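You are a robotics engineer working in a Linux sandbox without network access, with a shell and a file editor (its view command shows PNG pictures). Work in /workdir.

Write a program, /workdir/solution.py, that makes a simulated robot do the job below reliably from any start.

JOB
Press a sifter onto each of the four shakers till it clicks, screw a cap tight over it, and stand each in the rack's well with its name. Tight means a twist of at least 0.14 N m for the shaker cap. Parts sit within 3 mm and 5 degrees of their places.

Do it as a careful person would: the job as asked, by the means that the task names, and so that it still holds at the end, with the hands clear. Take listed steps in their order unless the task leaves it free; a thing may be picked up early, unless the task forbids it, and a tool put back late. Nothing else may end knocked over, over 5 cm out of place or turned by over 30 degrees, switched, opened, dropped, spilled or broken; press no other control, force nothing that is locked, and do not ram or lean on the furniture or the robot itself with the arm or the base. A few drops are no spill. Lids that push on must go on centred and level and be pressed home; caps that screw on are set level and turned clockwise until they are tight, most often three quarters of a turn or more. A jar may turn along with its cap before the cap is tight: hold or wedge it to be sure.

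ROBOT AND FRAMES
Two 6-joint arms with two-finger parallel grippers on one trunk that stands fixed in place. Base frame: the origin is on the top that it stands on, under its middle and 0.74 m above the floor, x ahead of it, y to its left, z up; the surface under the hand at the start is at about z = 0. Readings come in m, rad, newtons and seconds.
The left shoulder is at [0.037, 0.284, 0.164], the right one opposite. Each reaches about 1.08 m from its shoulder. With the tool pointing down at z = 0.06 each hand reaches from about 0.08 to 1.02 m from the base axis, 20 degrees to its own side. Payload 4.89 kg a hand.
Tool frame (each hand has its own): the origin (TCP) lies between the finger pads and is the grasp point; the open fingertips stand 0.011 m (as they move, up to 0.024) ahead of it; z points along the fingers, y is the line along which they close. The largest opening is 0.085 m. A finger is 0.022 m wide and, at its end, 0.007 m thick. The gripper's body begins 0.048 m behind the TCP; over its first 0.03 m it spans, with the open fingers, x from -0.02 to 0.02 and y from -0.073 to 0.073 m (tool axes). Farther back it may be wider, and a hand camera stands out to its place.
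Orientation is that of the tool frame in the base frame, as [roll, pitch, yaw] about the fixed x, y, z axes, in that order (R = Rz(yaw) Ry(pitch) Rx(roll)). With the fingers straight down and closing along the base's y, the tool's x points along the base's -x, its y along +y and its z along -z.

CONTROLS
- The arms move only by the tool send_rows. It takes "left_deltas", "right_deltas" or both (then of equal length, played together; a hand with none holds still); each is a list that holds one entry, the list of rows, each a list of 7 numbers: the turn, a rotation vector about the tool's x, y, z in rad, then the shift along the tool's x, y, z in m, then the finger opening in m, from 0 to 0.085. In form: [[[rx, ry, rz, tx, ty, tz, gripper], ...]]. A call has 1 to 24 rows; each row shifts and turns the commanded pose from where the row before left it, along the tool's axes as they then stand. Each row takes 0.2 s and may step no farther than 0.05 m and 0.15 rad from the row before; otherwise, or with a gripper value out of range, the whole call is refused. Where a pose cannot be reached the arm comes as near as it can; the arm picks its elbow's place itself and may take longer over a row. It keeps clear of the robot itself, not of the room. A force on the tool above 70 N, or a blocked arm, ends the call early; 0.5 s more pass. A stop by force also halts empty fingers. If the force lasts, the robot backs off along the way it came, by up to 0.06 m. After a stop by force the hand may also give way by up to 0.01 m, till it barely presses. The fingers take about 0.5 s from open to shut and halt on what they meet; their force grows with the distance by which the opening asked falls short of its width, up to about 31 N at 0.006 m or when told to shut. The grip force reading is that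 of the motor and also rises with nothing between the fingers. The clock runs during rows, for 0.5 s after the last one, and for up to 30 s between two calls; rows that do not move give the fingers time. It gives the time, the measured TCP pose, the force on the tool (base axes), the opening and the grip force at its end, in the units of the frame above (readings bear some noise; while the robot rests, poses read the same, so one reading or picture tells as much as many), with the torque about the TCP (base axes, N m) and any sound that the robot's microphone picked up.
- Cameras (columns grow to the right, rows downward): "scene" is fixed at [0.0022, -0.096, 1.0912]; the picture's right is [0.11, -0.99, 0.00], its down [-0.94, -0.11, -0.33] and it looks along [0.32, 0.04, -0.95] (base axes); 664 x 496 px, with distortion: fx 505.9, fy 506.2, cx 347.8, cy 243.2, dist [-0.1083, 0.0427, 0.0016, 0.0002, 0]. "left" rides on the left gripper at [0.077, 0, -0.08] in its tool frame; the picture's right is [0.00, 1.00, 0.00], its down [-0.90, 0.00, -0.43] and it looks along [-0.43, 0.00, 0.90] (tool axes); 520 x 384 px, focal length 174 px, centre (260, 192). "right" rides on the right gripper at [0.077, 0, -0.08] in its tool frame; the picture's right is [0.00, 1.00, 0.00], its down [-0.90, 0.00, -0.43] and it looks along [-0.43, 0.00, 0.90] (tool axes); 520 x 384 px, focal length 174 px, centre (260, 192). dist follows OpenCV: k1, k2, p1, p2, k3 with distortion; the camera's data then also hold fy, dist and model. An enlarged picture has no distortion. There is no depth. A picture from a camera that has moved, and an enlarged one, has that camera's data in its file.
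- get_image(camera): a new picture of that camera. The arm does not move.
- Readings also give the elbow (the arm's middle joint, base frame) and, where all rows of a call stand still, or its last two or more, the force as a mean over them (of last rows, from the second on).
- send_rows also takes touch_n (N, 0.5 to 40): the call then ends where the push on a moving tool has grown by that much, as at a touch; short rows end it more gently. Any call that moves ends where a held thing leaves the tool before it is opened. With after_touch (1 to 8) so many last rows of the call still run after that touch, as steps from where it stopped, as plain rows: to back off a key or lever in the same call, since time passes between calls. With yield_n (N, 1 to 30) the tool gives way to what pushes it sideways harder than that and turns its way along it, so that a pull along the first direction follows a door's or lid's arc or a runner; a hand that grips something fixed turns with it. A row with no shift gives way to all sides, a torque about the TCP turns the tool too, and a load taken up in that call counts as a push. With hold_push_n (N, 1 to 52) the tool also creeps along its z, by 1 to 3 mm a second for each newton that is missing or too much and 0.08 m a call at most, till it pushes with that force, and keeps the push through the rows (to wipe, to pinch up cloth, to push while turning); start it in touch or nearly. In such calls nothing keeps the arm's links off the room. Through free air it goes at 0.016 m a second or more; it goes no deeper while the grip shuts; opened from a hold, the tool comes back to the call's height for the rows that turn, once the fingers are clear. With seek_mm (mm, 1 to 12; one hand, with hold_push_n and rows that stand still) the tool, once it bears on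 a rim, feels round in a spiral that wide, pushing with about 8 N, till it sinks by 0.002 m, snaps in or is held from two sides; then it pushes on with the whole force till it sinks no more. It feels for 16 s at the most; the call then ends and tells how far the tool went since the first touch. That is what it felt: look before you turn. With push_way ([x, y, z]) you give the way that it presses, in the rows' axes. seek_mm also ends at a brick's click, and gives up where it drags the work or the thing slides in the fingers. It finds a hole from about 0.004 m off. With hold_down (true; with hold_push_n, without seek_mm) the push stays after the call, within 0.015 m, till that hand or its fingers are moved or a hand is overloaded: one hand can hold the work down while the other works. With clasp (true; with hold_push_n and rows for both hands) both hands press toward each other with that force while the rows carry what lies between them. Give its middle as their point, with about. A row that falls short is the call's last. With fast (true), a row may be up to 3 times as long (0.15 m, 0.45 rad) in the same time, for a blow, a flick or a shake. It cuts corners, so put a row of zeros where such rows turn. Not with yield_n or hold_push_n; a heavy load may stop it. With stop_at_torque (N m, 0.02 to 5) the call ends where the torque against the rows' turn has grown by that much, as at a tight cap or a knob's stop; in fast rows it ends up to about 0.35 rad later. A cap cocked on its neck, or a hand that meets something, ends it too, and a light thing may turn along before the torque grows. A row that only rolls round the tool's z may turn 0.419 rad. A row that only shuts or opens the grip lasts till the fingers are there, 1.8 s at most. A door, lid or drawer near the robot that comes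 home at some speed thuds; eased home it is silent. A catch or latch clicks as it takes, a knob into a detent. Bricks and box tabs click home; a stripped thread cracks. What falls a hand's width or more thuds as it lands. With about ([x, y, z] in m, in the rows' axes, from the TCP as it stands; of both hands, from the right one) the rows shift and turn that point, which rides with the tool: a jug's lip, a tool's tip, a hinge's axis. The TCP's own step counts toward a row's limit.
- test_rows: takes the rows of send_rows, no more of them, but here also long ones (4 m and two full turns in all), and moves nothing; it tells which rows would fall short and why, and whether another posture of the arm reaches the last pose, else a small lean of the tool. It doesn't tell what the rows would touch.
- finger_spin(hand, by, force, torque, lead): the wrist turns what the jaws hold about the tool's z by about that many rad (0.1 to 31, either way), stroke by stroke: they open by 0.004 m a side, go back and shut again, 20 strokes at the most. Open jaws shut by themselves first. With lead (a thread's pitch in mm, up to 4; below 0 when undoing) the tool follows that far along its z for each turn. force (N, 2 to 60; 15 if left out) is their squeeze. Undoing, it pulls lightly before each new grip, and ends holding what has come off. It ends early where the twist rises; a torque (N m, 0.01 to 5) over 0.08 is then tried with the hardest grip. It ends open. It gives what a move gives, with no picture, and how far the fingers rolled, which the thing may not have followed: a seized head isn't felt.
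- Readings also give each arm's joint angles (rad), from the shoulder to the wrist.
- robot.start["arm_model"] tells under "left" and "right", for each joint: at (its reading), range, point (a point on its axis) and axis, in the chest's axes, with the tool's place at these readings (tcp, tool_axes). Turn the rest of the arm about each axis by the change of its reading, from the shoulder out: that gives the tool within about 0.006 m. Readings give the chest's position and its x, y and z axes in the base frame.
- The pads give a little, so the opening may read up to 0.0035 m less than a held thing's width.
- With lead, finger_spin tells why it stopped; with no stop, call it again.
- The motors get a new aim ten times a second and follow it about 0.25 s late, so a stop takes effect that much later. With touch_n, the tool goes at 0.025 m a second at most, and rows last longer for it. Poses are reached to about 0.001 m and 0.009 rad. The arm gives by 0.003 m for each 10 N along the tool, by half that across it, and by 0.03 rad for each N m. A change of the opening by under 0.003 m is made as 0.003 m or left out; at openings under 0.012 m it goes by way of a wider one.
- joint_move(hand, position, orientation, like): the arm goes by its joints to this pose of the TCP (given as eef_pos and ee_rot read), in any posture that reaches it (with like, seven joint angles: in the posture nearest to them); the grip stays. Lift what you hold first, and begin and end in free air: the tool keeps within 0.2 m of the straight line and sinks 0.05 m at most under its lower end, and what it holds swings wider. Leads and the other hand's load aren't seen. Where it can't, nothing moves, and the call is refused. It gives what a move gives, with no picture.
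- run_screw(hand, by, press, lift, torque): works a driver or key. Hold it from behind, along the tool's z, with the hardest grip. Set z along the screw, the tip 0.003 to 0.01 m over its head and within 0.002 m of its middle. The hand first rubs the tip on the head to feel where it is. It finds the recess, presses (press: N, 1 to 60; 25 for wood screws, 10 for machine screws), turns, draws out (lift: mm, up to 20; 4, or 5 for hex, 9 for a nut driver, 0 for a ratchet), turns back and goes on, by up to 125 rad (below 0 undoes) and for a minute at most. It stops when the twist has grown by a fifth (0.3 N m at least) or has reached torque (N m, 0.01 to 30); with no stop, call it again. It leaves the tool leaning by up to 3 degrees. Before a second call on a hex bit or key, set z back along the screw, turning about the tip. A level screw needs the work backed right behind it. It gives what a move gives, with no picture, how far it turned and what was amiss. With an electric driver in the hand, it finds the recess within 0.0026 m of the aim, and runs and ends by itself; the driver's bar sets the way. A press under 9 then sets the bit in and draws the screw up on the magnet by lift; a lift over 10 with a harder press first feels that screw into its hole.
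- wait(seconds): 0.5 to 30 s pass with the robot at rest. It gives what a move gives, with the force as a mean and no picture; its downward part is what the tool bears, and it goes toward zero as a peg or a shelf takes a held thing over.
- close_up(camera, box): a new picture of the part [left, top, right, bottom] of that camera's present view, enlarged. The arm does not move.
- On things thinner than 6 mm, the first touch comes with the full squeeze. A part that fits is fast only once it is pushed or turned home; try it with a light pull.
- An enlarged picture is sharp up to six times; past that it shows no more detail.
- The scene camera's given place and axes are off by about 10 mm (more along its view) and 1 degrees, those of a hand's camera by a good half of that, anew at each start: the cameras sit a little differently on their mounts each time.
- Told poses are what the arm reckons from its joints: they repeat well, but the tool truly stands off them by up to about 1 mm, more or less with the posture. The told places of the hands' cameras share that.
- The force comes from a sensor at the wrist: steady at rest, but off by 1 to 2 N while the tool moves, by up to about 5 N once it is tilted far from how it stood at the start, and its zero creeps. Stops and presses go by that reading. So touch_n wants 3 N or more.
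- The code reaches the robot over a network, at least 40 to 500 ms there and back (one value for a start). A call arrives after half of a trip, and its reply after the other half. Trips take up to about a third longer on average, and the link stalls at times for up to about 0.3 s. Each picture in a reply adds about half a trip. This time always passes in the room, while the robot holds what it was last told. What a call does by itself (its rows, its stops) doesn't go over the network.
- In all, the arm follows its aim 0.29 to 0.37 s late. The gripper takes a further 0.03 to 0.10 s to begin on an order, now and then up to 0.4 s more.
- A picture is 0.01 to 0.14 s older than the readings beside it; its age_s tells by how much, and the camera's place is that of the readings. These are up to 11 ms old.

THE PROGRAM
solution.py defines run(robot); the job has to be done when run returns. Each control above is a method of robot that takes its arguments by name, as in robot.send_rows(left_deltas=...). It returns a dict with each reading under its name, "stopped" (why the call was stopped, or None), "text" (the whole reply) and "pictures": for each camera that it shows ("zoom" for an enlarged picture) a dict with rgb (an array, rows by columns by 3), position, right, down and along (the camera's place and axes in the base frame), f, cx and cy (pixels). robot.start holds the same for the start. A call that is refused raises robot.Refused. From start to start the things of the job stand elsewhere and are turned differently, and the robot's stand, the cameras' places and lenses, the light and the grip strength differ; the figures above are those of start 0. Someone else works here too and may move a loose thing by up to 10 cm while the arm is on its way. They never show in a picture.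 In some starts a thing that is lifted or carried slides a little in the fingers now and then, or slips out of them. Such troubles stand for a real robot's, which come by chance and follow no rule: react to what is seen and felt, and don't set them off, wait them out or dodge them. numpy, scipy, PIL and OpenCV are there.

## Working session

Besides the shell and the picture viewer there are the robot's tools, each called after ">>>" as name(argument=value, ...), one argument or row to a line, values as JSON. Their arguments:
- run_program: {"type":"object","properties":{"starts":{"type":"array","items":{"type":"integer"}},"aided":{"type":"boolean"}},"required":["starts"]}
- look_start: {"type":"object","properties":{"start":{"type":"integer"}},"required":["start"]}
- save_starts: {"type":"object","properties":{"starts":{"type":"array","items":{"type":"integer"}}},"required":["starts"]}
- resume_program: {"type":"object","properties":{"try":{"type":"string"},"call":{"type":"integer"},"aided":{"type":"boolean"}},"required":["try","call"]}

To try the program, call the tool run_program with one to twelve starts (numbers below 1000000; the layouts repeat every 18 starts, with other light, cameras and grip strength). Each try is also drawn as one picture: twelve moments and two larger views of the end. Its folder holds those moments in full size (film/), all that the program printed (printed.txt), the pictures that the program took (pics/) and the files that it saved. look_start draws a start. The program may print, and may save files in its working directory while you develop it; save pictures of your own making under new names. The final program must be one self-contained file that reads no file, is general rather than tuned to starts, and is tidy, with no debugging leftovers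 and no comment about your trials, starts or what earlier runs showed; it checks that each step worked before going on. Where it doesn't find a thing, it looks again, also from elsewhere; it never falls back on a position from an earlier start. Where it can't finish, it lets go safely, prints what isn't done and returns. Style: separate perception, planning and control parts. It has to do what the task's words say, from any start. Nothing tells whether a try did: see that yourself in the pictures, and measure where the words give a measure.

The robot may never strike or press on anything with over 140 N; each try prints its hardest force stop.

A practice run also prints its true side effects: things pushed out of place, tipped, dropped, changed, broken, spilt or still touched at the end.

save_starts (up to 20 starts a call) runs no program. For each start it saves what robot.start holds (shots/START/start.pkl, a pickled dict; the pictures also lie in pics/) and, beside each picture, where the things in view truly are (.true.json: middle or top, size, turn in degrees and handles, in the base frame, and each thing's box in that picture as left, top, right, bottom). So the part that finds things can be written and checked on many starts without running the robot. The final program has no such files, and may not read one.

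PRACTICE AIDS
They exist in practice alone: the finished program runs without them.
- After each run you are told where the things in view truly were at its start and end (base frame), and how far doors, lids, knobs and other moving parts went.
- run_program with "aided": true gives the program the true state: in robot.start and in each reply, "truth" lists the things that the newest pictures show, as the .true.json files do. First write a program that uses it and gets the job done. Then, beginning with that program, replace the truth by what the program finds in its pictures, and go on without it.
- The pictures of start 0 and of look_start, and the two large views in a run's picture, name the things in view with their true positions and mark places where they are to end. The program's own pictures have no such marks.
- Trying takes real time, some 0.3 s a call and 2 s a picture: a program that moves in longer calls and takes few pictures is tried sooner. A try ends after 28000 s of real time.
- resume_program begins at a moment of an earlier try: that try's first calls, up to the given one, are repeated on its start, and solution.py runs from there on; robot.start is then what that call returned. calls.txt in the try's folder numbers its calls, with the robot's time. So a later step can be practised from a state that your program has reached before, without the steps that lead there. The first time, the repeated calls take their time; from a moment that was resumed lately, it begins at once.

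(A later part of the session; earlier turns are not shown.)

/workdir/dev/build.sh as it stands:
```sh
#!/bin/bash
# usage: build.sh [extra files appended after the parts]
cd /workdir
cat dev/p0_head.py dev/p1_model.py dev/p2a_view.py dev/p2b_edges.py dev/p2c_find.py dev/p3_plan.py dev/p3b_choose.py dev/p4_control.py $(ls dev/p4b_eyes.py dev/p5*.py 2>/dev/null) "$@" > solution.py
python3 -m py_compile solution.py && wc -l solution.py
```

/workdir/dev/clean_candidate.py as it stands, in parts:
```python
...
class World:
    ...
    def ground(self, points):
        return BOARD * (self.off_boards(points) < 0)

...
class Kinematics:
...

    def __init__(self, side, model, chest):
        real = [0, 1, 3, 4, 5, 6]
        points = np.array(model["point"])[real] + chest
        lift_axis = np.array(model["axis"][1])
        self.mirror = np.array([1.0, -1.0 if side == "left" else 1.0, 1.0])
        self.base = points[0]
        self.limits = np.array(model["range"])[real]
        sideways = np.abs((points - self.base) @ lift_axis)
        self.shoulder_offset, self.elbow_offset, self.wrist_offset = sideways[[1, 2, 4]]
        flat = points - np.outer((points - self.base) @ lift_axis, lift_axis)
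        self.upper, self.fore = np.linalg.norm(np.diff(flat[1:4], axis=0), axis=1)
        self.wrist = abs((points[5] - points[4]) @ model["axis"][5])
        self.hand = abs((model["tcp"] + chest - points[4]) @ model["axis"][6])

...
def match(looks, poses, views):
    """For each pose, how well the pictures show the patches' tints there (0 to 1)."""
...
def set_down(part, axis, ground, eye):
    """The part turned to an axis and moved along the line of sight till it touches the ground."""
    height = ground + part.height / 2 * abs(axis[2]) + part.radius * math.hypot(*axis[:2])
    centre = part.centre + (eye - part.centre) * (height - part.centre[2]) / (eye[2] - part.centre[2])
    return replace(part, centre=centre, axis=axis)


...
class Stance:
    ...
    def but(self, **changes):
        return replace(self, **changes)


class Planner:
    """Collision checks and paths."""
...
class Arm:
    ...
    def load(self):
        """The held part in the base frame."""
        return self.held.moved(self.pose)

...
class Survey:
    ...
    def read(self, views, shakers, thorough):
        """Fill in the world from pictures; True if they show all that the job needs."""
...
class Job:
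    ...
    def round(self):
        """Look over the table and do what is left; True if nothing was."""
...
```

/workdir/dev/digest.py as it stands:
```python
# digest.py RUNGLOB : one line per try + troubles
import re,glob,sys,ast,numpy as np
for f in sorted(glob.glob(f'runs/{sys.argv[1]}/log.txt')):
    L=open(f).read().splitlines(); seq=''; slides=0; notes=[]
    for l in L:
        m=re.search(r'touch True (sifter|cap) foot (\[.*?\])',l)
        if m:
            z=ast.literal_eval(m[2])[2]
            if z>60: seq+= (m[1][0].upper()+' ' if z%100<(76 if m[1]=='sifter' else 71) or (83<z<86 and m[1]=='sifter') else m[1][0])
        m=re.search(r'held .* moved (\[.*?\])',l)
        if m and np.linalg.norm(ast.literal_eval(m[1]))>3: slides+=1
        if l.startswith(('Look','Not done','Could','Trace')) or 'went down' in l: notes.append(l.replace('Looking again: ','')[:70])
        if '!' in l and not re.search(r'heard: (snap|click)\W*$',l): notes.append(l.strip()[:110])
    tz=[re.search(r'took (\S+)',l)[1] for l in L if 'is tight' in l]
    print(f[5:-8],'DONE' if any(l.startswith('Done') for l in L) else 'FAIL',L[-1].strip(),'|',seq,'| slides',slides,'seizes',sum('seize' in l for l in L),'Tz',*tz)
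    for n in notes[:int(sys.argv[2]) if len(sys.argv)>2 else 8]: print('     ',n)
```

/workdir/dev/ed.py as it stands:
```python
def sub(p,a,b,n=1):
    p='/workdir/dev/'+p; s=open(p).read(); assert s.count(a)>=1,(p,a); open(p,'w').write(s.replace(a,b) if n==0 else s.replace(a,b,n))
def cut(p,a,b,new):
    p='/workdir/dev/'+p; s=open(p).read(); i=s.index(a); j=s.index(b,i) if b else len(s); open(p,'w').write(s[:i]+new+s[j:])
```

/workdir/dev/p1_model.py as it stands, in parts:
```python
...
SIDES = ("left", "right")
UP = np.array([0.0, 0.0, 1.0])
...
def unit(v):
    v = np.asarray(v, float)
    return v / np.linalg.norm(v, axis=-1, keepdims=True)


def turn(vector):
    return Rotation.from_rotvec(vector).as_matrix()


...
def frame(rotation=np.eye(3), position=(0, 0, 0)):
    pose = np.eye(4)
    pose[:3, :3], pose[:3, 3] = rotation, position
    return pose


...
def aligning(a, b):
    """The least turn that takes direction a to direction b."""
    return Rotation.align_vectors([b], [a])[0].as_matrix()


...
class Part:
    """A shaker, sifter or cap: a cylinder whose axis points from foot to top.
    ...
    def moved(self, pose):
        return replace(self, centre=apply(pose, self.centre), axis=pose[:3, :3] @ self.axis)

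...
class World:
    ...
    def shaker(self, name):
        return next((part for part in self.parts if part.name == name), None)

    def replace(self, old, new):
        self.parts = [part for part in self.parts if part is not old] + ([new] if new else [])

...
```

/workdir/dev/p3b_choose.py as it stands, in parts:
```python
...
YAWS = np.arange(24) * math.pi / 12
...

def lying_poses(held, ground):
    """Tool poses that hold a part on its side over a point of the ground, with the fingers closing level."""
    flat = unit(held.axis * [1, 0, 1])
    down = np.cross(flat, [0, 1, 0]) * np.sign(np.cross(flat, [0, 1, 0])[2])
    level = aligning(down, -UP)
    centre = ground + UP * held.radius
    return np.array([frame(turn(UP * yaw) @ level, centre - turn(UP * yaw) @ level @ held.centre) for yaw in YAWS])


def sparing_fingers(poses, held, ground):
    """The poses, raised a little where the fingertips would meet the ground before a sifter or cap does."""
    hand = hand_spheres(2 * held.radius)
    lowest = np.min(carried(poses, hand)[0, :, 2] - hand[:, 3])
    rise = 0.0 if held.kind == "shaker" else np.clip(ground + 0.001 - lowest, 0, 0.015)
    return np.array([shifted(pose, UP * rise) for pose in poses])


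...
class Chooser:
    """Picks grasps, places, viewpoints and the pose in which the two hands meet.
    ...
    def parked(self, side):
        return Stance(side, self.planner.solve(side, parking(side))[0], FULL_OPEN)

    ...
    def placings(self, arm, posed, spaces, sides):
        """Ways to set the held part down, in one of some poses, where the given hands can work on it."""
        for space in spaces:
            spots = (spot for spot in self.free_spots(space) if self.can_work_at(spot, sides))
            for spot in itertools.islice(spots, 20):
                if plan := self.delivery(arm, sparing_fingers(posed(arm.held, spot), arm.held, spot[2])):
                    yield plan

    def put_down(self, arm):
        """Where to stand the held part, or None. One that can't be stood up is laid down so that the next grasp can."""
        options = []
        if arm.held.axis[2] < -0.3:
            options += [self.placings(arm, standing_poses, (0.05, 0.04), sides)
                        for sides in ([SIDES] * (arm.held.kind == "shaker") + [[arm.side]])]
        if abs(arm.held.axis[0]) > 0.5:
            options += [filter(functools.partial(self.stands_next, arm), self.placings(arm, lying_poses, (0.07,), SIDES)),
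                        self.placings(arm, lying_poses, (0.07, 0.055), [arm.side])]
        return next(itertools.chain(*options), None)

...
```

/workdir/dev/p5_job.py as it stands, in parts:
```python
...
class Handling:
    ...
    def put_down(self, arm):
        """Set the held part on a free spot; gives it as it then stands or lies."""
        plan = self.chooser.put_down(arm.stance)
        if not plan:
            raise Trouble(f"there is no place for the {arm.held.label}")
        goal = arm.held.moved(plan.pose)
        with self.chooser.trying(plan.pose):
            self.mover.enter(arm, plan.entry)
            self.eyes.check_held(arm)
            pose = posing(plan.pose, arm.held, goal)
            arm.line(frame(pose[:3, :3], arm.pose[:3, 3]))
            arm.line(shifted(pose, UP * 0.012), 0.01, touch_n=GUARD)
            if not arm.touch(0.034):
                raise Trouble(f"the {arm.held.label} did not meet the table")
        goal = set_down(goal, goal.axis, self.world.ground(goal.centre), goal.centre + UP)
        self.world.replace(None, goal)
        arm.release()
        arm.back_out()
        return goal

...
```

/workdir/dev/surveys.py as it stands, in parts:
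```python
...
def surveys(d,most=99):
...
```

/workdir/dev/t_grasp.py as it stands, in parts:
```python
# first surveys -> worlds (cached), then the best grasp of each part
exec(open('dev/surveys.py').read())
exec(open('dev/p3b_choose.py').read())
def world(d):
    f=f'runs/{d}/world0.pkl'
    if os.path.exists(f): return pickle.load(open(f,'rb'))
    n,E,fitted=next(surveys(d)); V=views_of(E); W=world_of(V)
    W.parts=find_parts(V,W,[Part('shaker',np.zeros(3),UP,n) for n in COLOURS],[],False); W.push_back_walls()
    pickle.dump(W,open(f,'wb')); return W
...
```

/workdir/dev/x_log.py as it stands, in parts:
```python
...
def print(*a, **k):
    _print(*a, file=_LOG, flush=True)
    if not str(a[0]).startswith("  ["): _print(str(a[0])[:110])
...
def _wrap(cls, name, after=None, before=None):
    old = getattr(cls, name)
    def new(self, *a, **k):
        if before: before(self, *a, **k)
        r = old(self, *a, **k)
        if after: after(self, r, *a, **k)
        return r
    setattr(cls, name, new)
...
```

View /workdir/runs/030_start112/film.png

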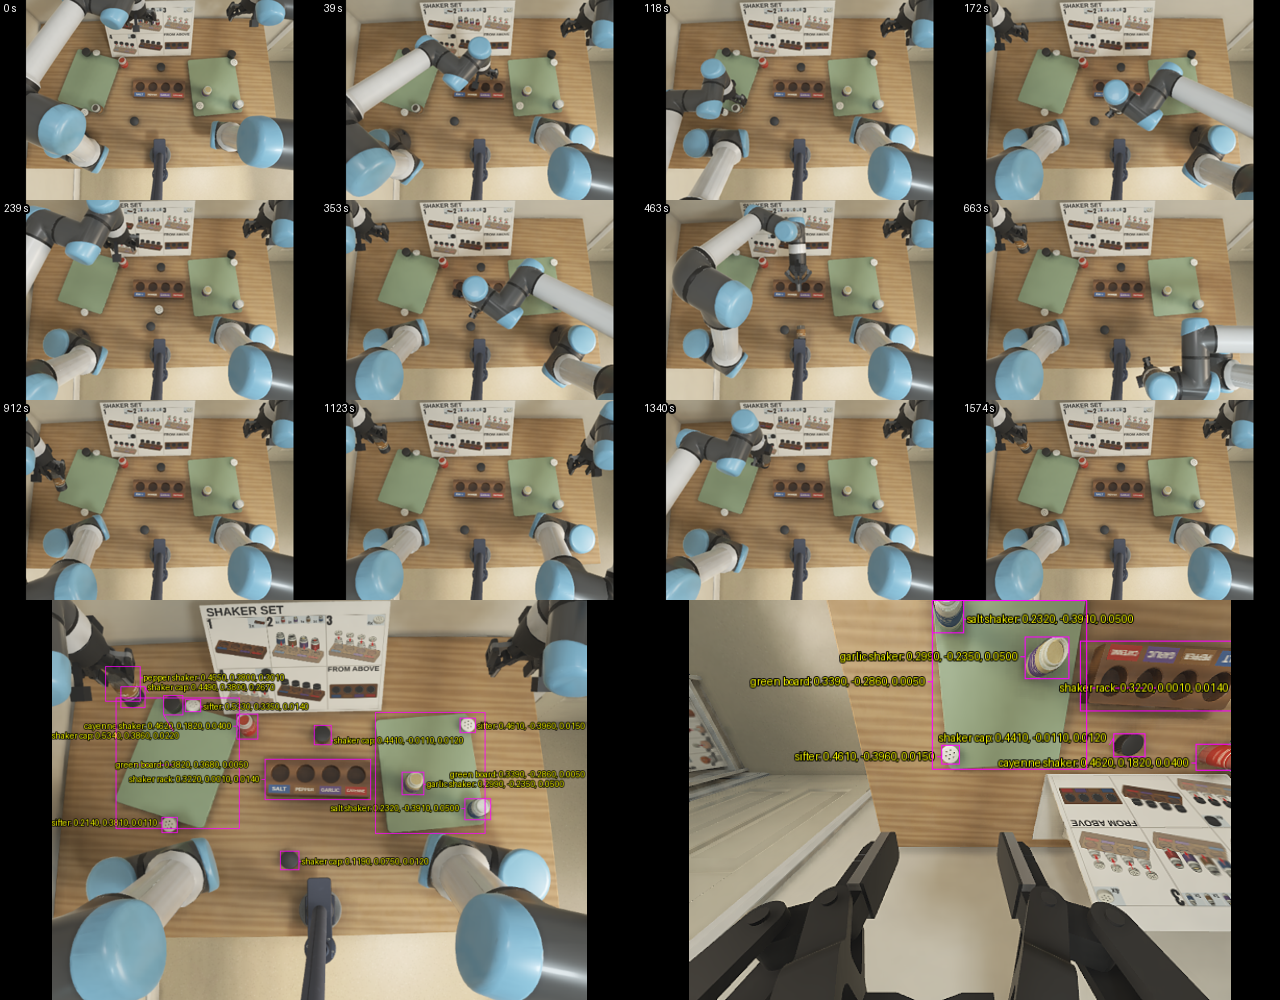

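```bash
cd /workdir && awk '$1>=521 && $1<=527' runs/030_start117/moves.txt | cut -c1-240; sed -n 182,190p runs/030_start117/log.txt | cut -c1-200;  awk '$1>=553 && $1<=562' runs/030_start117/moves.txt | cut -c1-240; python3 dev/digest.py '030*' 3 | cut -c1-200 | grep -v "^ "
```

```text
521 1065.5 right 7 sum [0.1275, 0.2925, 0.4798, 0.1807, 0.0095, 0.1531] 0.057999999999999996 {} -> [0.1854, -0.2267, 0.1426] [-2.658, -0.663, -2.205] [0.3, -0.2, 2.7] [0.3, 0.09, -0.02] 0.058
523 1070.9 right 1 sum [0.0247, -0.0073, -0.0254, 0.0023, 0.0036, -0.0006] 0.057999999999999996 {} -> [0.1814, -0.2264, 0.1434] [-2.656, -0.668, -2.168] [0.3, -0.2, 2.2] [0.26, 0.06, 0.0] 0.058
524 1072.6 right 1 sum [0.0, 0.0, 0.0, 0.0, 0.0, 0.0] 0.06 {} -> [0.1814, -0.2263, 0.1433] [-2.657, -0.677, -2.17] [0.4, 0.0, 2.4] [0.26, 0.06, -0.03] 0.0608
525 1080.2 right 18 sum [0.0021, -0.0069, 0.0054, -0.0004, 0.0, 0.1603] 0.06 {'touch_n': 6.0} -> [0.1939, -0.3412, 0.0332] [-2.646, -0.67, -2.177] [0.5, 0.4, 3.6] [0.26, 0.07, 0.02] 0.0608
526 1082.4 right 7 sum [-0.0, -0.0, 0.0, 0.0001, -0.0, -0.1593] 0.06 {} -> [0.181, -0.2269, 0.1434] [-2.646, -0.669, -2.176] [-0.1, -0.3, 1.7] [0.19, 0.0, 0.03] 0.0608
527 1083.4 left 1 sum [0.0, 0.0, 0.0, 0.0, 0.0, 0.0] 0.06 {} -> [0.4501, 0.3798, 0.35] [-3.14, -0.005, -3.14] [1.6, 0.1, 0.4] [-0.03, 0.21, 0.0] 0.0592
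  [552 t1110] == assemble garlic shaker
  [552 t1110] == press_sifter garlic
  [554 t1124] sees sifter s0.67 [199.0, -350.4, 12.6] shift 0.6 
  [560 t1138] seize right sifter gap 0.038 gf 38.1 lean 0.96
  [562 t1140] held sifter s0.63 at [-8.6, -0.5, 18.9] moved [0.4, -0.5, -1.5] lean [47.5, -0.0] 
  [564 t1144] held sifter s0.49 at [-9.8, -0.8, 18.8] moved [-1.1, -0.3, -0.1] lean [47.4, -0.0] 
  [567 t1154] touch True sifter foot [180.7, -90.1, 0.1] F [-1.7, -0.2, -1.7]
  [571 t1161] sees sifter s0.72 [180.1, -90.2, 5.0] shift 0.3 
  [577 t1174] seize right sifter gap 0.038 gf 38.0 lean 0.00
553 1123.9 right 10 sum [0.2437, 0.5126, -0.4373, 0.1325, 0.1234, 0.2465] 0.06 {} -> [0.2497, -0.31, 0.137] [-3.012, -0.534, -2.719] [-0.2, 0.9, 1.0] [-0.03, -0.1, 0.07] 0.0608
555 1128.0 right 1 sum [0.0056, -0.0062, -0.0113, 0.0004, 0.0027, -0.0004] 0.06 {} -> [0.2483, -0.3079, 0.1369] [-3.019, -0.527, -2.705] [-0.6, 0.4, 1.0] [0.04, -0.15, 0.05] 0.0608
556 1133.7 right 13 sum [0.0055, 0.0023, -0.0002, 0.0002, -0.0001, 0.1196] 0.06 {'touch_n': 6.0} -> [0.1999, -0.347, 0.0345] [-3.016, -0.536, -2.7] [-1.0, 0.8, 1.1] [-0.01, -0.18, 0.09] 0.0608
557 1134.7 right 1 sum [-0.0, -0.0061, 0.0052, -0.0003, -0.0001, -0.0002] 0.06 {} -> [0.1999, -0.3467, 0.0346] [-3.006, -0.531, -2.705] [-0.6, 0.9, 0.9] [-0.05, -0.11, 0.09] 0.0608
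558 1135.7 right 1 sum [-0.0075, -0.0017, 0.0003, -0.0003, -0.0004, -0.0] 0.06 {} -> [0.201, -0.3468, 0.0347] [-3.013, -0.522, -2.71] [-0.8, 0.4, 0.9] [0.01, -0.15, 0.07] 0.0608
559 1136.8 right 1 sum [0.002, 0.0067, -0.0051, 0.0005, 0.0002, 0.0004] 0.06 {} -> [0.1999, -0.347, 0.0348] [-3.021, -0.527, -2.707] [-0.8, 0.1, 0.9] [0.06, -0.15, 0.06] 0.0608
560 1138.0 right 1 sum [0.0, 0.0, 0.0, 0.0, 0.0, 0.0] 0.0 {} -> [0.2001, -0.3468, 0.0346] [-3.016, -0.534, -2.702] [-0.7, 0.8, 0.9] [-0.02, -0.13, 0.07] 0.038
561 1140.0 right 6 sum [0.0, 0.0, -0.0, 0.056, -0.0119, -0.0939] 0.0 {} -> [0.1998, -0.3469, 0.1443] [-3.018, -0.534, -2.701] [-0.3, 0.8, 0.3] [-0.05, -0.05, 0.05] 0.038
030_start106 DONE [567 t1110] end pics 120 cpu 170 | sS cC sS cS C sS c | slides 0 seizes 22 Tz 0.20 0.20 0.20 0.20
030_start107 DONE [525 t1050] end pics 102 cpu 142 | sscsS C S C S C  | slides 0 seizes 21 Tz 0.20 0.20 0.20 0.20
030_start108 DONE [546 t1108] end pics 107 cpu 149 | S C C S C S C S C  | slides 0 seizes 23 Tz 0.20 0.20 0.20 0.20
030_start109 DONE [700 t1532] end pics 125 cpu 181 | S C sS sssssS C S C sssssS C  | slides 1 seizes 24 Tz 0.20 0.20 0.20 0.20
030_start110 DONE [669 t1393] end pics 149 cpu 207 | S C S cC S C S C  | slides 2 seizes 27 Tz 0.20 0.20 0.20 0.20
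030_start111 DONE [549 t1146] end pics 104 cpu 145 | S C sS C S cC sS C  | slides 1 seizes 22 Tz 0.20 0.20 0.20 0.20
030_start112 FAIL [824 t1574] end pics 402 cpu 729 | S C  | slides 1 seizes 5 Tz
030_start113 DONE [608 t1374] end pics 114 cpu 156 | sS C sssS C sS C S C  | slides 0 seizes 24 Tz 0.20 0.20 0.20 0.20
030_start114 DONE [613 t1312] end pics 127 cpu 193 | sS cC sS cC S C S C  | slides 0 seizes 24 Tz 0.20 0.20 0.20 0.20
030_start115 DONE [567 t1113] end pics 122 cpu 170 | sS C S C S C S C  | slides 0 seizes 22 Tz 0.20 0.20 0.20 0.20
030_start116 DONE [540 t1205] end pics 105 cpu 151 | S C S C sS C S C  | slides 1 seizes 22 Tz 0.20 0.20 0.20 0.20
030_start117 DONE [694 t1401] end pics 142 cpu 180 | S C ssssssS cC ssssC S C  | slides 1 seizes 24 Tz 0.20 0.20 0.20 0.20
```

```bash
cd /workdir && python3 - <<'E'
exec(open('/workdir/dev/ed.py').read())
cut('p3b_choose.py','def lying_poses(held, ground):','def sparing_fingers(','''def lying_poses(held, ground, slope=0.0):
    """Tool poses that hold a part on its side over a point of the ground, with the fingers closing level.

    With a slope, the end that is nearer to the hand stays raised.
    """
    flat = unit(held.axis * [1, 0, 1])
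    ahead, down = (way * math.copysign(1, way[2]) for way in (flat, np.cross(flat, [0, 1, 0])))
    level = aligning(down * math.cos(slope) + ahead * math.sin(slope), -UP)
    centre = ground + UP * (held.radius * math.cos(slope) + held.height / 2 * math.sin(slope))
    return np.array([frame(turn(UP * yaw) @ level, centre - turn(UP * yaw) @ level @ held.centre) for yaw in YAWS])


''')
sub('p3b_choose.py','''        if abs(arm.held.axis[0]) > 0.5:
            options += [filter(functools.partial(self.stands_next, arm), self.placings(arm, lying_poses, (0.07,), SIDES)),
                        self.placings(arm, lying_poses, (0.07, 0.055), [arm.side])]
''','''        if arm.held.kind == "shaker" or abs(arm.held.axis[0]) > 0.5:
            ways = [functools.partial(lying_poses, slope=slope) for slope in (0, 0.3, 0.6)]
            options += [filter(functools.partial(self.stands_next, arm), self.placings(arm, way, (0.07,), SIDES))
                        for way in ways[:2]]
            options += [self.placings(arm, way, (0.07, 0.055), [arm.side]) for way in ways]
''')
E
sed -n '/^def aligning/,/^def /p' dev/p1_model.py; grep -n "def cut" -A8 dev/ed.py
cat > dev/t_down.py <<'E'
exec(open('dev/surveys.py').read())
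exec(open('dev/p3b_choose.py').read())
def one(job):
    d,side,lean,sx=job
    W=pickle.load(open(f'runs/{d}/world0.pkl','rb')); C=Chooser(Planner(KIN,W)); W.replace(W.shaker('pepper'),None)
    axis=np.array([sx*math.sin(lean),0,-math.cos(lean)])
    held=Part('shaker',np.array([0,0,.010])+(.012*axis if lean>2.3 else 0),axis,'pepper',('sifter','cap'))
    t=time.process_time(); p=C.put_down(C.parked(side).but(gap=.044,held=held)); t=time.process_time()-t
    if not p: return f'{d} {side} {lean} {sx} NONE {t:.0f}s'
    g=held.moved(p.pose); return f'{d} {side} {lean} {sx} axis z {g.axis[2]:.2f} at {g.centre.round(3)} {t:.0f}s'
jobs=[(d,s,lean,sx) for d,s in (('029_start94','left'),('028_start88','right')) for lean in (1.15,1.3,1.57,2.2,2.66,2.9,3.14) for sx in (1,-1)]
with Pool(2) as P:
    for r in P.imap(one,jobs): print(r,flush=True)
E
time python3 dev/t_down.py
```

```text
def aligning(a, b):
    """The least turn that takes direction a to direction b."""
    return Rotation.align_vectors([b], [a])[0].as_matrix()


def pointing_down(yaw):
3:def cut(p,a,b,new):
4-    p='/workdir/dev/'+p; s=open(p).read(); i=s.index(a); j=s.index(b,i) if b else len(s); open(p,'w').write(s[:i]+new+s[j:])
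029_start94 left 1.15 1 axis z 1.00 at [0.21 0.03 0.04] 0s
029_start94 left 1.15 -1 axis z -0.00 at [0.18  0.    0.022] 5s
029_start94 left 1.3 1 axis z 0.00 at [0.18  0.    0.023] 1s
029_start94 left 1.3 -1 axis z 0.00 at [0.18  0.    0.023] 1s
029_start94 left 1.57 1 axis z -0.00 at [0.18  0.    0.022] 1s
029_start94 left 1.57 -1 axis z -0.00 at [0.18  0.    0.022] 1s
029_start94 left 2.2 1 axis z 0.00 at [0.18  0.    0.022] 1s
029_start94 left 2.2 -1 axis z 0.00 at [ 0.18  -0.06   0.022] 4s
029_start94 left 2.66 1 axis z 0.00 at [0.18  0.    0.022] 1s
029_start94 left 2.66 -1 axis z -0.30 at [0.18  0.    0.033] 2s
029_start94 left 2.9 1 axis z -0.30 at [0.18  0.    0.033] 2s
029_start94 left 2.9 -1 axis z -0.30 at [0.33  0.315 0.043] 3s
029_start94 left 3.14 1 axis z -0.30 at [0.33  0.315 0.043] 3s
029_start94 left 3.14 -1 axis z -0.56 at [0.18  0.    0.041] 3s
028_start88 right 1.15 1 axis z 1.00 at [0.24 0.03 0.04] 0s
028_start88 right 1.15 -1 axis z -0.00 at [0.24  0.045 0.022] 4s
028_start88 right 1.3 1 axis z 0.00 at [0.24  0.045 0.023] 1s
028_start88 right 1.3 -1 axis z 0.00 at [0.18  0.03  0.023] 2s
028_start88 right 1.57 1 axis z -0.00 at [0.24  0.045 0.022] 1s
028_start88 right 1.57 -1 axis z -0.00 at [0.18  0.03  0.022] 2s
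028_start88 right 2.2 1 axis z 0.00 at [0.24  0.045 0.022] 1s
028_start88 right 2.2 -1 axis z 0.00 at [0.24  0.045 0.022] 1s
028_start88 right 2.66 1 axis z 0.00 at [0.405 0.18  0.032] 4s
028_start88 right 2.66 -1 axis z -0.30 at [0.24  0.045 0.033] 3s
028_start88 right 2.9 1 axis z -0.30 at [0.24  0.045 0.033] 4s
028_start88 right 2.9 -1 axis z -0.30 at [0.405 0.18  0.043] 3s
028_start88 right 3.14 1 axis z -0.56 at [0.21  0.06  0.041] 3s
028_start88 right 3.14 -1 axis z -0.56 at [0.21  0.06  0.041] 4s
real	0m33.508s
user	1m2.106s
sys	0m2.134s
```

```bash
cd /workdir && python3 - <<'E'
exec(open('/workdir/dev/ed.py').read())
sub('p5_job.py','''        goal = set_down(goal, goal.axis, self.world.ground(goal.centre), goal.centre + UP)
''','''        axis = unit(goal.axis * [1, 1, 0]) if goal.lying else UP
        goal = set_down(goal, axis, self.world.ground(goal.centre), goal.centre + UP)
''')
E
cat dev/x_resume.py; sed -n 176,180p runs/030_start112/calls.txt | cut -c1-160; sed -n 228,233p runs/030_start112/calls.txt | cut -c1-160
```

```text
# dev: give a resumed start its pictures
_run0 = run
def run(robot):
    for s in SIDES:
        robot.start["pictures"][s] = robot.get_image(camera=s)["pictures"][s]
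    _run0(robot)
176 352.9 s close_up
177 353.7 s send_rows
178 355.0 s send_rows
179 359.0 s send_rows
180 359.1 s close_up
228 480.2 s send_rows
229 481.8 s send_rows
230 484.5 s send_rows
231 484.6 s close_up
232 488.9 s send_rows
233 489.7 s send_rows
```

```bash
cd /workdir && cat > dev/x_112.py <<'E'

def _pre(self, r, robot): self.shakers["pepper"] = replace(self.shakers["pepper"], fitted=("sifter", "cap"))
_wrap(Job, "__init__", _pre)
E
dev/build.sh dev/x_log.py dev/x_resume.py dev/x_112.py
```

```text
2652 solution.py
```

>>> resume_program(
  try="030_start112",
  call=177,
)

```text
start 112: the program ran to its end; ended at 1460 s after 589 calls; force stops 0; side effects: none; picture: runs/031_start112/film.png
truly, at the start (base frame, m): shaker rack middle [0.322, 0.001, 0.014], turned -93.0 degrees; salt shaker middle [0.229, -0.386, 0.05], turned -174.0 degrees; pepper shaker middle [0.223, 0.302, 0.05], turned 80.0 degrees; garlic shaker middle [0.299, -0.234, 0.05], turned -100.0 degrees; cayenne shaker middle [0.462, 0.182, 0.04], turned -127.0 degrees; sifter middle [0.461, -0.396, 0.015], turned -69.0 degrees; shaker cap middle [0.506, -0.387, 0.018], turned 68.0 degrees; sifter middle [0.214, 0.381, 0.011], turned 99.0 degrees; shaker cap middle [0.163, 0.125, 0.012], turned 172.0 degrees; sifter middle [0.234, -0.202, 0.015], turned 82.0 degrees; shaker cap middle [0.441, -0.011, 0.012], turned 136.0 degrees; sifter middle [0.533, 0.335, 0.014], turned 26.0 degrees; shaker cap middle [0.534, 0.386, 0.022], turned 138.0 degrees; leaflet middle [0.605, 0.04, 0.133], turned -90.0 degrees; green board middle [0.339, -0.286, 0.005], turned -86.0 degrees; green board middle [0.382, 0.368, 0.005], turned -108.0 degrees
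truly, at the end (base frame, m): shaker rack middle [0.322, 0.001, 0.014], turned -93.0 degrees; salt shaker middle [0.337, 0.096, 0.048], turned -173.0 degrees; pepper shaker middle [0.334, 0.032, 0.048], turned 27.0 degrees; garlic shaker middle [0.331, -0.032, 0.048], turned -140.0 degrees; cayenne shaker middle [0.328, -0.095, 0.048], turned 135.0 degrees; shaker cap middle [0.334, 0.032, 0.082], turned -69.0 degrees; sifter middle [0.328, -0.095, 0.085], turned 119.0 degrees; shaker cap middle [0.337, 0.096, 0.082], turned 109.0 degrees; shaker cap middle [0.331, -0.032, 0.082], turned -83.0 degrees; sifter middle [0.331, -0.032, 0.085], turned -72.0 degrees; shaker cap middle [0.328, -0.095, 0.082], turned -41.0 degrees; green board middle [0.382, 0.367, 0.005], turned -108.0 degrees; green board middle [0.339, -0.286, 0.005], turned -86.0 degrees
The pepper shaker's cap is tight: it took 0.20 N m or more.
The salt shaker's cap is tight: it took 0.20 N m or more.
The garlic shaker's cap is tight: it took 0.20 N m or more.
The cayenne shaker's cap is tight: it took 0.20 N m or more.
Done: all four shakers have their sifters, are capped tight and stand in their wells.
```

```bash
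cd /workdir; head -48 runs/031_start112/log.txt | cut -c1-170; grep -n "press " runs/03[01]_*/log.txt runs/029_*/log.txt | grep False | cut -c1-120
```

```text
  [0 t0] == round
  [53 t438] cal [1.5, 1.4, -1.0] [-0.32, 0.47, -0.67] misfit 0.2 13
  [53 t438] cal [7.4, 0.5, 13.3] [-0.13, -0.09, -0.18] misfit 0.2 13
  [53 t438] survey True  16 boards 2 table 0.72 0.68 cay(0.462,0.183) gar(0.300,-0.235) pepL(0.100,0.029) sal(0.229,-0.386) cap(0.534,0.386) cap(0.441,-0.011) cap(0.120,0
  [53 t438] == assemble pepper shaker
  [56 t464] sees pepper shaker s0.59 [99.8, 29.3, 22.5] shift 0.4 
  [58 t473] touch True None F [1.2, 1.2, -0.5]
  [62 t481] sees pepper shaker s0.57 [100.1, 11.8, 22.6] shift 0.6 
  [64 t498] sees pepper shaker s0.54 [99.9, 12.0, 22.5] shift 0.3 
  [66 t508] touch True None F [0.8, 2.1, -0.8]
  [70 t517] sees pepper shaker s0.56 [99.8, -5.3, 22.5] shift 0.8 
  [72 t526] sees pepper shaker s0.53 [100.0, -5.4, 22.5] shift 0.2 
  [77 t544] seize left pepper shaker gap 0.0435 gf 22.5 lean 2.65
  [79 t546] held pepper shaker s0.65 at [0.6, 0.1, 15.3] moved [0.7, 0.1, -0.0] lean [27.0, 0.1] 
  [81 t552] held pepper shaker s0.67 at [0.1, 0.0, 15.3] moved [-0.5, -0.1, 0.1] lean [26.8, 0.1] 
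  [84 t562] touch True pepper shaker foot [206.0, 24.4, 22.4] F [4.2, 1.0, -0.5]
  [89 t573] sees pepper shaker s0.52 [195.8, -14.6, 22.8] shift 0.9 
  [95 t586] seize right pepper shaker gap 0.0435 gf 22.7 lean 1.05
  [97 t588] held pepper shaker s0.64 at [-0.1, -0.2, 9.7] moved [-0.1, -0.2, 0.1] lean [49.7, -0.1] 
  [99 t594] held pepper shaker s0.62 at [-0.0, 0.7, 9.7] moved [0.1, 0.9, 0.0] lean [49.7, 0.2] 
  [102 t604] touch True pepper shaker foot [211.5, 0.8, 1.0] F [5.5, 0.5, 1.0]
  [106 t610] sees pepper shaker s0.53 [211.5, 1.4, 40.0] shift 2.0 
  [113 t619] seize right pepper shaker gap 0.044 gf 23.0 lean 0.00
  [115 t621] held pepper shaker s0.55 at [0.5, 0.6, 47.2] moved [0.4, 0.6, -1.0] lean [0.6, 0.1] 
  [115 t621] == tighten right
  [118 t633] held pepper shaker s0.56 at [1.3, 0.0, 47.2] moved [0.8, -0.6, -0.0] lean [0.8, -0.0] 
  [124 t646] seize left pepper shaker gap 0.0435 gf 22.7 lean 1.57
  [125 t647] screw 0.36 stop False wound -2.19 top [320.1, 0.2, 245.1] F [0.6, -1.8, -0.3] Tz -0.01
  [126 t648] screw 0.36 stop False wound -1.83 top [319.9, -0.5, 245.0] F [0.9, -0.7, -0.1] Tz 0.02
  [127 t650] screw 0.32 stop False wound -1.52 top [319.6, -0.6, 244.8] F [0.8, -1.6, 0.0] Tz 0.0
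  [128 t651] screw 0.36 stop False wound -1.16 top [319.6, 0.0, 244.6] F [1.4, -1.0, -2.5] Tz 0.0
  [129 t652] screw 0.36 stop False wound -0.80 top [319.5, -0.4, 244.4] F [-0.6, -1.7, 1.4] Tz 0.04
  [130 t654] screw 0.28 stop False wound -0.52 top [319.3, -0.4, 244.5] F [0.7, 0.3, -1.5] Tz 0.11
  [131 t654] screw 0.14 stop False wound -0.39 top [320.0, -0.1, 244.2] F [-0.1, -0.2, -0.1] Tz 0.16
  [132 t655] screw 0.05 stop False wound -0.34 top [319.7, -0.2, 244.1] F [-0.4, -1.7, 2.7] Tz 0.33
  [133 t656] screw 0.08 stop False wound -0.27 top [319.5, -0.1, 244.3] F [0.1, -0.1, 1.0] Tz 0.57
The pepper shaker's cap is tight: it took 0.20 N m or more.
  [136 t662] == stand_in_well right
  [138 t664] rack [323.1, 0.8] []
  [139 t664] held pepper shaker s0.57 at [0.0, -0.1, 47.1] moved [-1.2, -0.2, -0.1] lean [0.3, -0.1] 
  [144 t673] bring [334.7, 32.2, 31.0] left [0.1, -0.2, 0.3] calls 5 tilt 0.4 W [[0.6, 0.2, -1.4], [-0.03, 0.03, -0.01]]
  [145 t679] touch True pepper shaker foot [334.6, 32.8, 8.1] F [0.6, 0.0, 0.3]
  [147 t681] == assemble salt shaker
  [149 t688] sees salt shaker s0.37 [229.7, -385.8, 50.0] shift 0.5 
  [156 t698] seize right salt shaker gap 0.0435 gf 22.8 lean 0.24
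  [159 t703] held salt shaker s0.36 at [-1.0, -0.5, 16.8] moved [0.2, -0.5, 0.0] lean [13.6, -0.2] 
  [162 t712] touch True salt shaker foot [210.5, -0.8, 0.2] F [-0.2, -0.5, -2.0]
  [164 t715] == press_sifter salt
runs/030_start109/log.txt:128:  [389 t871] press False F [-0.2, 0.7, 6.2] tcp 92.4
runs/030_start111/log.txt:18:  [95 t203] press False F [-0.5, -0.3, 7.7] tcp 93.4
runs/030_start112/log.txt:18:  [94 t188] press False F [1.7, 0.9, 8.5] tcp 92.9
runs/031_start112/log.txt:117:  [350 t1040] press False F [0.6, 0.1, 8.9] tcp 103.2
runs/031_start112/log.txt:166:  [484 t1288] press False F [0.3, 0.1, 8.6] tcp 93.5
runs/029_start103/log.txt:21:  [107 t189] press False F [0.0, 0.7, 4.7] tcp 93.1
runs/029_start95/log.txt:70:  [244 t464] press False F [-1.6, 0.5, 6.9] tcp 93.2
runs/029_start95/log.txt:121:  [399 t776] press False F [-0.3, 0.1, 8.5] tcp 94.3
runs/029_start96/log.txt:105:  [352 t724] press False F [1.2, -0.6, 5.8] tcp 92.7
runs/029_start96/log.txt:158:  [498 t1025] press False F [0.7, -0.8, 8.5] tcp 93.3
```

```bash
cd /workdir && python3 - <<'E'
import re,glob,numpy as np
out=[]
for f in sorted(glob.glob('runs/0[23][0-9]_*/log.txt')):
    if f[5:8]<'026': continue
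    seq=None
    for l in open(f):
        if '== tighten' in l: seq=[]
        if seq is not None and (m:=re.match(r'\s+\[(\d+) t\d+\] screw ([\d.]+) .*top \[(.*?)\].*Tz (-?[\d.]+)',l)): seq.append((int(m[1]),float(m[2]),float(m[4]),float(m[3].split(',')[2])))
        if 'is tight' in l and seq: out.append((f[5:17],seq)); seq=None
mx=np.array([s[-1][2] for _,s in out]); print(len(mx),np.percentile(mx,[0,5,25,50,75,95,99,100]))
for d,s in out:
    if s[-1][2]>.36 or s[-1][2]<.19: print(d,s[0][0],[(a,t) for _,a,t,_ in s[-7:]],'total',round(sum(a for _,a,_,_ in s),2))
tot=np.array([sum(a for _,a,_,_ in s) for _,s in out]); print('turn in air',np.percentile(tot,[0,5,25,50,75,95,100]).round(2))
E
awk '$1>=124 && $1<=135' runs/031_start112/moves.txt | cut -c1-250 | sed 's/{.*}//'; grep -h "crack\|strip" runs/0[23]*/log.txt | head
```

```text
234 [0.     0.1065 0.22   0.24   0.27   0.8035 1.0102 1.12  ]
026_start64/ 400 [(0.36, 0.02), (0.36, 0.02), (0.36, -0.03), (0.36, 0.14), (0.18, 0.74), (0.08, 0.49)] total 1.7
026_start65/ 363 [(0.36, -0.02), (0.36, -0.04), (0.36, 0.0), (0.32, 0.18), (0.08, 0.09)] total 1.48
026_start66/ 135 [(0.36, 0.02), (0.36, 0.03), (0.34, -0.01), (0.36, 0.03), (0.34, 0.53), (0.08, 0.5)] total 1.84
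026_start66/ 235 [(0.36, 0.03), (0.36, 0.03), (0.36, 0.06), (0.3, 0.19), (0.05, 0.11), (0.2, 0.65), (0.08, 0.84)] total 1.71
026_start66/ 342 [(0.3, -0.08), (0.36, -0.06), (0.36, 0.09), (0.16, 0.12), (0.1, -0.04), (0.36, 0.67), (0.08, 0.67)] total 2.08
026_start67/ 410 [(0.36, 0.04), (0.32, 0.04), (0.32, 0.1), (0.2, 0.1), (0.2, 0.44), (0.08, 0.64)] total 1.48
026_start68/ 262 [(0.36, 0.03), (0.36, 0.02), (0.36, 0.14), (0.14, -0.04), (0.36, 0.59), (0.08, 0.18)] total 1.66
026_start68/ 548 [(0.36, 0.0), (0.36, -0.04), (0.36, 0.04), (0.28, 0.14), (0.08, 0.24), (0.08, 0.77)] total 1.52
026_start69/ 391 [(0.36, -0.01), (0.34, -0.06), (0.36, 0.07), (0.18, -0.01), (0.34, 0.67), (0.08, 1.12)] total 1.66
027_start70/ 142 [(0.36, 0.04), (0.36, 0.05), (0.36, 0.12), (0.24, 0.27), (0.08, 0.39)] total 1.4
027_start71/ 138 [(0.36, 0.03), (0.34, 0.02), (0.36, 0.03), (0.34, 0.2), (0.08, 0.18)] total 1.48
027_start71/ 236 [(0.36, 0.03), (0.34, 0.04), (0.32, 0.09), (0.22, 0.21), (0.08, 0.12)] total 1.32
027_start71/ 351 [(0.36, 0.02), (0.36, 0.02), (0.36, 0.07), (0.26, 0.22), (0.08, 0.17)] total 1.42
027_start72/ 142 [(0.36, 0.02), (0.28, 0.02), (0.28, 0.09), (0.14, -0.17), (0.36, 0.99), (0.08, 0.7)] total 1.5
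027_start72/ 471 [(0.36, 0.01), (0.3, 0.0), (0.32, 0.02), (0.28, 0.17), (0.08, 0.17)] total 1.34
027_start73/ 136 [(0.36, 0.03), (0.36, 0.0), (0.36, 0.0), (0.36, 0.13), (0.18, 0.23), (0.08, 0.08)] total 1.7
027_start74/ 139 [(0.36, 0.02), (0.36, 0.03), (0.34, 0.12), (0.16, 0.06), (0.28, 0.34), (0.08, 0.48)] total 1.58
027_start74/ 495 [(0.36, 0.05), (0.32, 0.05), (0.32, 0.05), (0.32, 0.19), (0.05, -0.02), (0.36, 0.97), (0.08, 0.81)] total 1.81
027_start75/ 139 [(0.36, 0.01), (0.34, 0.02), (0.32, 0.01), (0.34, 0.16), (0.05, 0.07), (0.22, 0.22), (0.08, 0.73)] total 1.71
027_start76/ 244 [(0.36, 0.04), (0.36, 0.05), (0.34, 0.06), (0.32, 0.21), (0.05, 0.08), (0.28, 0.5), (0.08, 0.44)] total 1.79
027_start77/ 145 [(0.36, 0.01), (0.36, 0.02), (0.34, 0.07), (0.24, 0.1), (0.18, 0.21), (0.08, 0.37)] total 1.56
027_start77/ 379 [(0.36, 0.03), (0.36, 0.02), (0.36, 0.14), (0.14, 0.22), (0.08, 0.17)] total 1.3
027_start77/ 512 [(0.36, 0.01), (0.36, 0.01), (0.36, 0.17), (0.08, 0.25), (0.08, 0.42)] total 1.24
027_start78/ 218 [(0.36, 0.03), (0.32, 0.04), (0.3, 0.02), (0.34, 0.11), (0.16, 0.2), (0.08, 0.05)] total 1.56
027_start78/ 329 [(0.36, 0.01), (0.36, 0.0), (0.36, 0.08), (0.24, 0.18), (0.05, 0.19), (0.08, 0.09)] total 1.45
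027_start79/ 614 [(0.36, 0.02), (0.36, 0.01), (0.36, 0.2), (0.05, 0.19), (0.06, 0.26), (0.08, 0.08)] total 1.27
027_start80/ 140 [(0.36, 0.04), (0.32, 0.03), (0.34, 0.05), (0.3, 0.08), (0.24, 0.75), (0.08, 0.8)] total 1.64
027_start80/ 239 [(0.36, 0.05), (0.3, 0.01), (0.36, 0.06), (0.28, 0.15), (0.1, 0.09), (0.22, 0.51), (0.08, 1.07)] total 1.7
027_start80/ 366 [(0.36, 0.02), (0.36, 0.02), (0.36, 0.0), (0.36, 0.08), (0.24, 1.02), (0.08, 0.93)] total 1.76
027_start81/ 146 [(0.36, 0.01), (0.36, 0.03), (0.36, 0.13), (0.18, -0.05), (0.36, 0.88), (0.08, 0.97)] total 1.7
027_start81/ 509 [(0.36, 0.04), (0.34, 0.02), (0.36, 0.12), (0.18, 0.04), (0.34, 0.39), (0.08, 0.81)] total 1.66
028_start83/ 249 [(0.36, 0.02), (0.36, 0.02), (0.36, 0.08), (0.26, 0.21), (0.08, 0.08)] total 1.42
028_start83/ 527 [(0.36, 0.02), (0.36, 0.02), (0.36, -0.02), (0.36, 0.25), (0.08, 0.85)] total 1.52
028_start85/ 163 [(0.36, 0.03), (0.34, 0.03), (0.34, 0.07), (0.26, 0.2), (0.08, 0.13)] total 1.38
028_start85/ 267 [(0.36, 0.0), (0.36, -0.03), (0.36, 0.03), (0.3, 0.02), (0.32, 0.17), (0.08, 0.15)] total 1.78
028_start86/ 401 [(0.36, 0.02), (0.36, 0.03), (0.36, 0.03), (0.36, 0.18), (0.06, 0.18), (0.06, 0.25), (0.08, 0.41)] total 2.0
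028_start87/ 257 [(0.36, -0.01), (0.36, 0.02), (0.3, 0.12), (0.1, 0.12), (0.1, 0.11), (0.12, 0.65), (0.08, 0.58)] total 1.78
028_start88/ 135 [(0.36, 0.02), (0.34, 0.04), (0.3, 0.01), (0.36, 0.13), (0.12, 0.2), (0.08, 0.12)] total 1.56
028_start88/ 364 [(0.36, 0.04), (0.32, 0.01), (0.36, 0.01), (0.36, 0.04), (0.32, 0.47), (0.08, 0.8)] total 1.8
028_start89/ 234 [(0.36, 0.01), (0.36, 0.02), (0.36, 0.0), (0.36, 0.16), (0.12, 0.24), (0.08, 0.15)] total 1.64
028_start93/ 246 [(0.36, 0.05), (0.3, 0.03), (0.34, 0.19), (0.08, 0.0)] total 1.08
029_start100 498 [(0.36, 0.04), (0.32, 0.0), (0.36, 0.05), (0.3, 0.12), (0.16, 0.59), (0.08, 0.41)] total 1.58
029_start102 233 [(0.36, 0.06), (0.28, 0.04), (0.32, 0.04), (0.32, 0.19), (0.08, 0.08)] total 1.36
029_start102 333 [(0.36, 0.02), (0.32, -0.02), (0.36, 0.09), (0.18, 0.18), (0.08, 0.05)] total 1.3
029_start103 159 [(0.36, 0.04), (0.32, 0.04), (0.32, 0.02), (0.36, 0.05), (0.3, 0.01), (0.36, 0.6), (0.08, 0.49)] total 2.1
029_start104 266 [(0.32, 0.04), (0.3, 0.03), (0.32, 0.17), (0.05, 0.17), (0.05, -0.21), (0.36, 0.82), (0.08, 0.69)] total 1.84
029_start104 425 [(0.36, 0.0), (0.34, 0.0), (0.34, -0.01), (0.36, -0.01), (0.36, 0.11), (0.12, 0.51), (0.08, 0.9)] total 1.96
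029_start105 331 [(0.36, 0.0), (0.36, 0.0), (0.36, 0.08), (0.22, 0.24), (0.08, 0.09)] total 1.38
029_start105 457 [(0.36, 0.03), (0.36, 0.03), (0.36, -0.01), (0.36, 0.27), (0.08, 0.16)] total 1.52
029_start94/ 318 [(0.36, 0.03), (0.36, -0.01), (0.36, 0.02), (0.36, 0.08), (0.26, 1.03), (0.08, 0.83)] total 1.78
029_start94/ 569 [(0.36, 0.05), (0.3, 0.03), (0.34, 0.06), (0.28, 0.19), (0.08, 0.16)] total 1.36
029_start95/ 299 [(0.36, 0.05), (0.28, 0.04), (0.3, 0.03), (0.32, 0.2), (0.08, 0.08)] total 1.34
029_start96/ 570 [(0.36, 0.02), (0.36, 0.02), (0.36, 0.06), (0.3, 0.04), (0.34, 0.19), (0.05, 0.25), (0.08, 0.41)] total 2.21
029_start97/ 157 [(0.36, 0.01), (0.34, 0.0), (0.36, 0.01), (0.34, 0.11), (0.14, 0.23), (0.08, 0.16)] total 1.62
029_start97/ 317 [(0.36, 0.03), (0.32, 0.03), (0.32, 0.17), (0.05, 0.18), (0.05, 0.1), (0.18, 0.44), (0.08, 0.49)] total 1.36
029_start97/ 837 [(0.36, -0.02), (0.36, -0.04), (0.36, 0.16), (0.06, 0.05), (0.28, 0.3), (0.08, 0.69)] total 1.5
029_start98/ 135 [(0.36, 0.04), (0.34, 0.0), (0.36, 0.13), (0.16, 0.11), (0.2, 0.57), (0.08, 0.61)] total 1.5
029_start98/ 247 [(0.36, 0.03), (0.34, -0.03), (0.36, 0.16), (0.08, 0.13), (0.14, 0.23), (0.08, 0.14)] total 1.36
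029_start99/ 138 [(0.36, 0.03), (0.34, 0.01), (0.36, 0.01), (0.36, 0.02), (0.36, 0.73), (0.08, 0.87)] total 1.86
030_start107 229 [(0.36, 0.03), (0.32, 0.01), (0.36, 0.19), (0.08, 0.17)] total 1.12
030_start108 134 [(0.36, 0.02), (0.36, 0.01), (0.36, 0.05), (0.3, 0.04), (0.32, 0.21), (0.08, 0.17)] total 1.78
030_start108 256 [(0.36, -0.03), (0.36, -0.03), (0.36, 0.12), (0.16, 0.08), (0.24, 0.87), (0.08, 0.42)] total 1.56
030_start108 498 [(0.36, 0.0), (0.36, 0.02), (0.36, 0.04), (0.34, 0.17), (0.08, -0.04), (0.36, 0.69), (0.08, 0.54)] total 1.94
030_start109 314 [(0.36, 0.01), (0.36, 0.05), (0.28, 0.03), (0.32, 0.11), (0.16, 0.2), (0.08, 0.13)] total 1.56
030_start110 296 [(0.36, 0.04), (0.32, 0.03), (0.34, 0.05), (0.3, 0.2), (0.08, 0.1)] total 1.4
030_start110 459 [(0.36, 0.05), (0.36, 0.02), (0.36, 0.22), (0.08, 0.11)] total 1.16
030_start113 421 [(0.36, 0.02), (0.36, 0.02), (0.36, 0.05), (0.32, 0.22), (0.08, 0.17)] total 1.48
030_start114 286 [(0.36, -0.02), (0.36, 0.04), (0.32, 0.05), (0.3, 0.07), (0.26, 0.23), (0.08, 1.03)] total 1.68
030_start115 277 [(0.36, 0.01), (0.36, 0.02), (0.36, 0.02), (0.36, 0.04), (0.32, 0.11), (0.18, 0.79), (0.08, 0.54)] total 2.02
030_start115 380 [(0.36, -0.01), (0.36, 0.02), (0.34, 0.01), (0.36, 0.15), (0.08, 0.2), (0.08, 0.17)] total 1.58
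030_start115 516 [(0.34, 0.03), (0.32, 0.03), (0.32, 0.16), (0.06, 0.14), (0.1, 0.11), (0.16, 0.44), (0.08, 0.49)] total 1.74
030_start117 487 [(0.36, -0.03), (0.36, 0.02), (0.36, 0.11), (0.2, 0.03), (0.36, 0.62), (0.08, 0.42)] total 1.72
030_start117 650 [(0.36, 0.04), (0.3, 0.03), (0.32, 0.12), (0.14, 0.17), (0.05, -0.03), (0.36, 0.78), (0.08, 0.55)] total 1.61
031_start112 125 [(0.32, 0.0), (0.36, 0.0), (0.36, 0.04), (0.28, 0.11), (0.14, 0.16), (0.05, 0.33), (0.08, 0.57)] total 2.31
031_start112 254 [(0.36, 0.0), (0.34, -0.02), (0.36, 0.06), (0.22, 0.2), (0.08, 0.48)] total 1.36
turn in air [1.04 1.14 1.28 1.42 1.58 1.86 2.31]
124 646.0 left 1 sum [0.0, 0.0, 0.0, 0.0, 0.0, 0.0] 0.0  -> [0.3221, 0.0038, 0.1818] [-0.574, -1.571, 1.62] [5.0, 3.0, -1.7] [-0.27, 0.15, -0.47] 0.0435
125 647.2 right 3 sum [-0.0047, 0.0002, 0.36, -0.0, 0.0, 0.0002] 0.0  -> [0.3182, 0.0006, 0.2467] [-3.14, -0.018, -0.197] [0.6, -1.8, -0.3] [0.0, 0.03, -0.01] 0.044
126 648.5 right 3 sum [-0.0047, 0.0002, 0.36, -0.0, 0.0, 0.0002] 0.0  -> [0.3183, 0.0005, 0.2466] [-3.135, -0.016, -0.555] [0.9, -0.7, -0.1] [0.0, 0.05, 0.02] 0.044
127 649.8 right 3 sum [-0.0042, 0.0001, 0.32, -0.0, 0.0, 0.0002] 0.0  -> [0.3184, 0.0009, 0.2464] [-3.133, -0.016, -0.869] [0.8, -1.6, 0.0] [0.11, 0.03, 0.0] 0.044
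128 651.0 right 3 sum [-0.0047, 0.0002, 0.36, -0.0, 0.0, 0.0002] 0.0  -> [0.319, 0.0018, 0.2462] [-3.133, -0.014, -1.231] [1.4, -1.0, -2.5] [-0.05, -0.08, 0.0] 0.044
129 652.2 right 3 sum [-0.0047, 0.0002, 0.36, -0.0, 0.0, 0.0002] 0.0  -> [0.3195, 0.0015, 0.246] [-3.135, -0.012, -1.594] [-0.6, -1.7, 1.4] [-0.08, -0.07, 0.04] 0.044
130 653.5 right 2 sum [-0.0037, 0.0001, 0.28, -0.0, 0.0, 0.0001] 0.0  -> [0.3199, 0.0014, 0.2461] [-3.135, -0.012, -1.871] [0.7, 0.3, -1.5] [0.07, 0.09, 0.11] 0.044
131 654.4 right 1 sum [-0.0018, 0.0001, 0.14, -0.0, 0.0, 0.0001] 0.0  -> [0.3208, 0.0016, 0.2458] [-3.136, -0.014, -2.007] [-0.1, -0.2, -0.1] [0.1, 0.1, 0.16] 0.044
132 655.2 right 1 sum [-0.0007, 0.0, 0.05, -0.0, 0.0, 0.0] 0.0  -> [0.3206, 0.0015, 0.2457] [-3.137, -0.014, -2.057] [-0.4, -1.7, 2.7] [0.06, 0.05, 0.33] 0.044
133 656.1 right 1 sum [-0.001, 0.0, 0.08, 0.0, 0.0, 0.0] 0.0  -> [0.3205, 0.0015, 0.246] [-3.14, -0.009, -2.126] [0.1, -0.1, 1.0] [-0.01, -0.06, 0.57] 0.044
134 657.1 left 1 sum [0.0, 0.0, 0.0, 0.0, 0.0, 0.0] 0.059  -> [0.3222, 0.0038, 0.1819] [1.178, -1.569, -0.129] [5.4, 1.8, -1.7] [-0.29, 0.14, -0.51] 0.0595
135 658.6 left 4 sum [-0.0, 0.0, 0.0, 0.0004, 0.0001, -0.0795] 0.059  -> [0.3619, 0.0728, 0.182] [1.269, -1.569, -0.22] [5.0, 2.3, -2.3] [-0.35, 0.18, -0.44] 0.0595
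```

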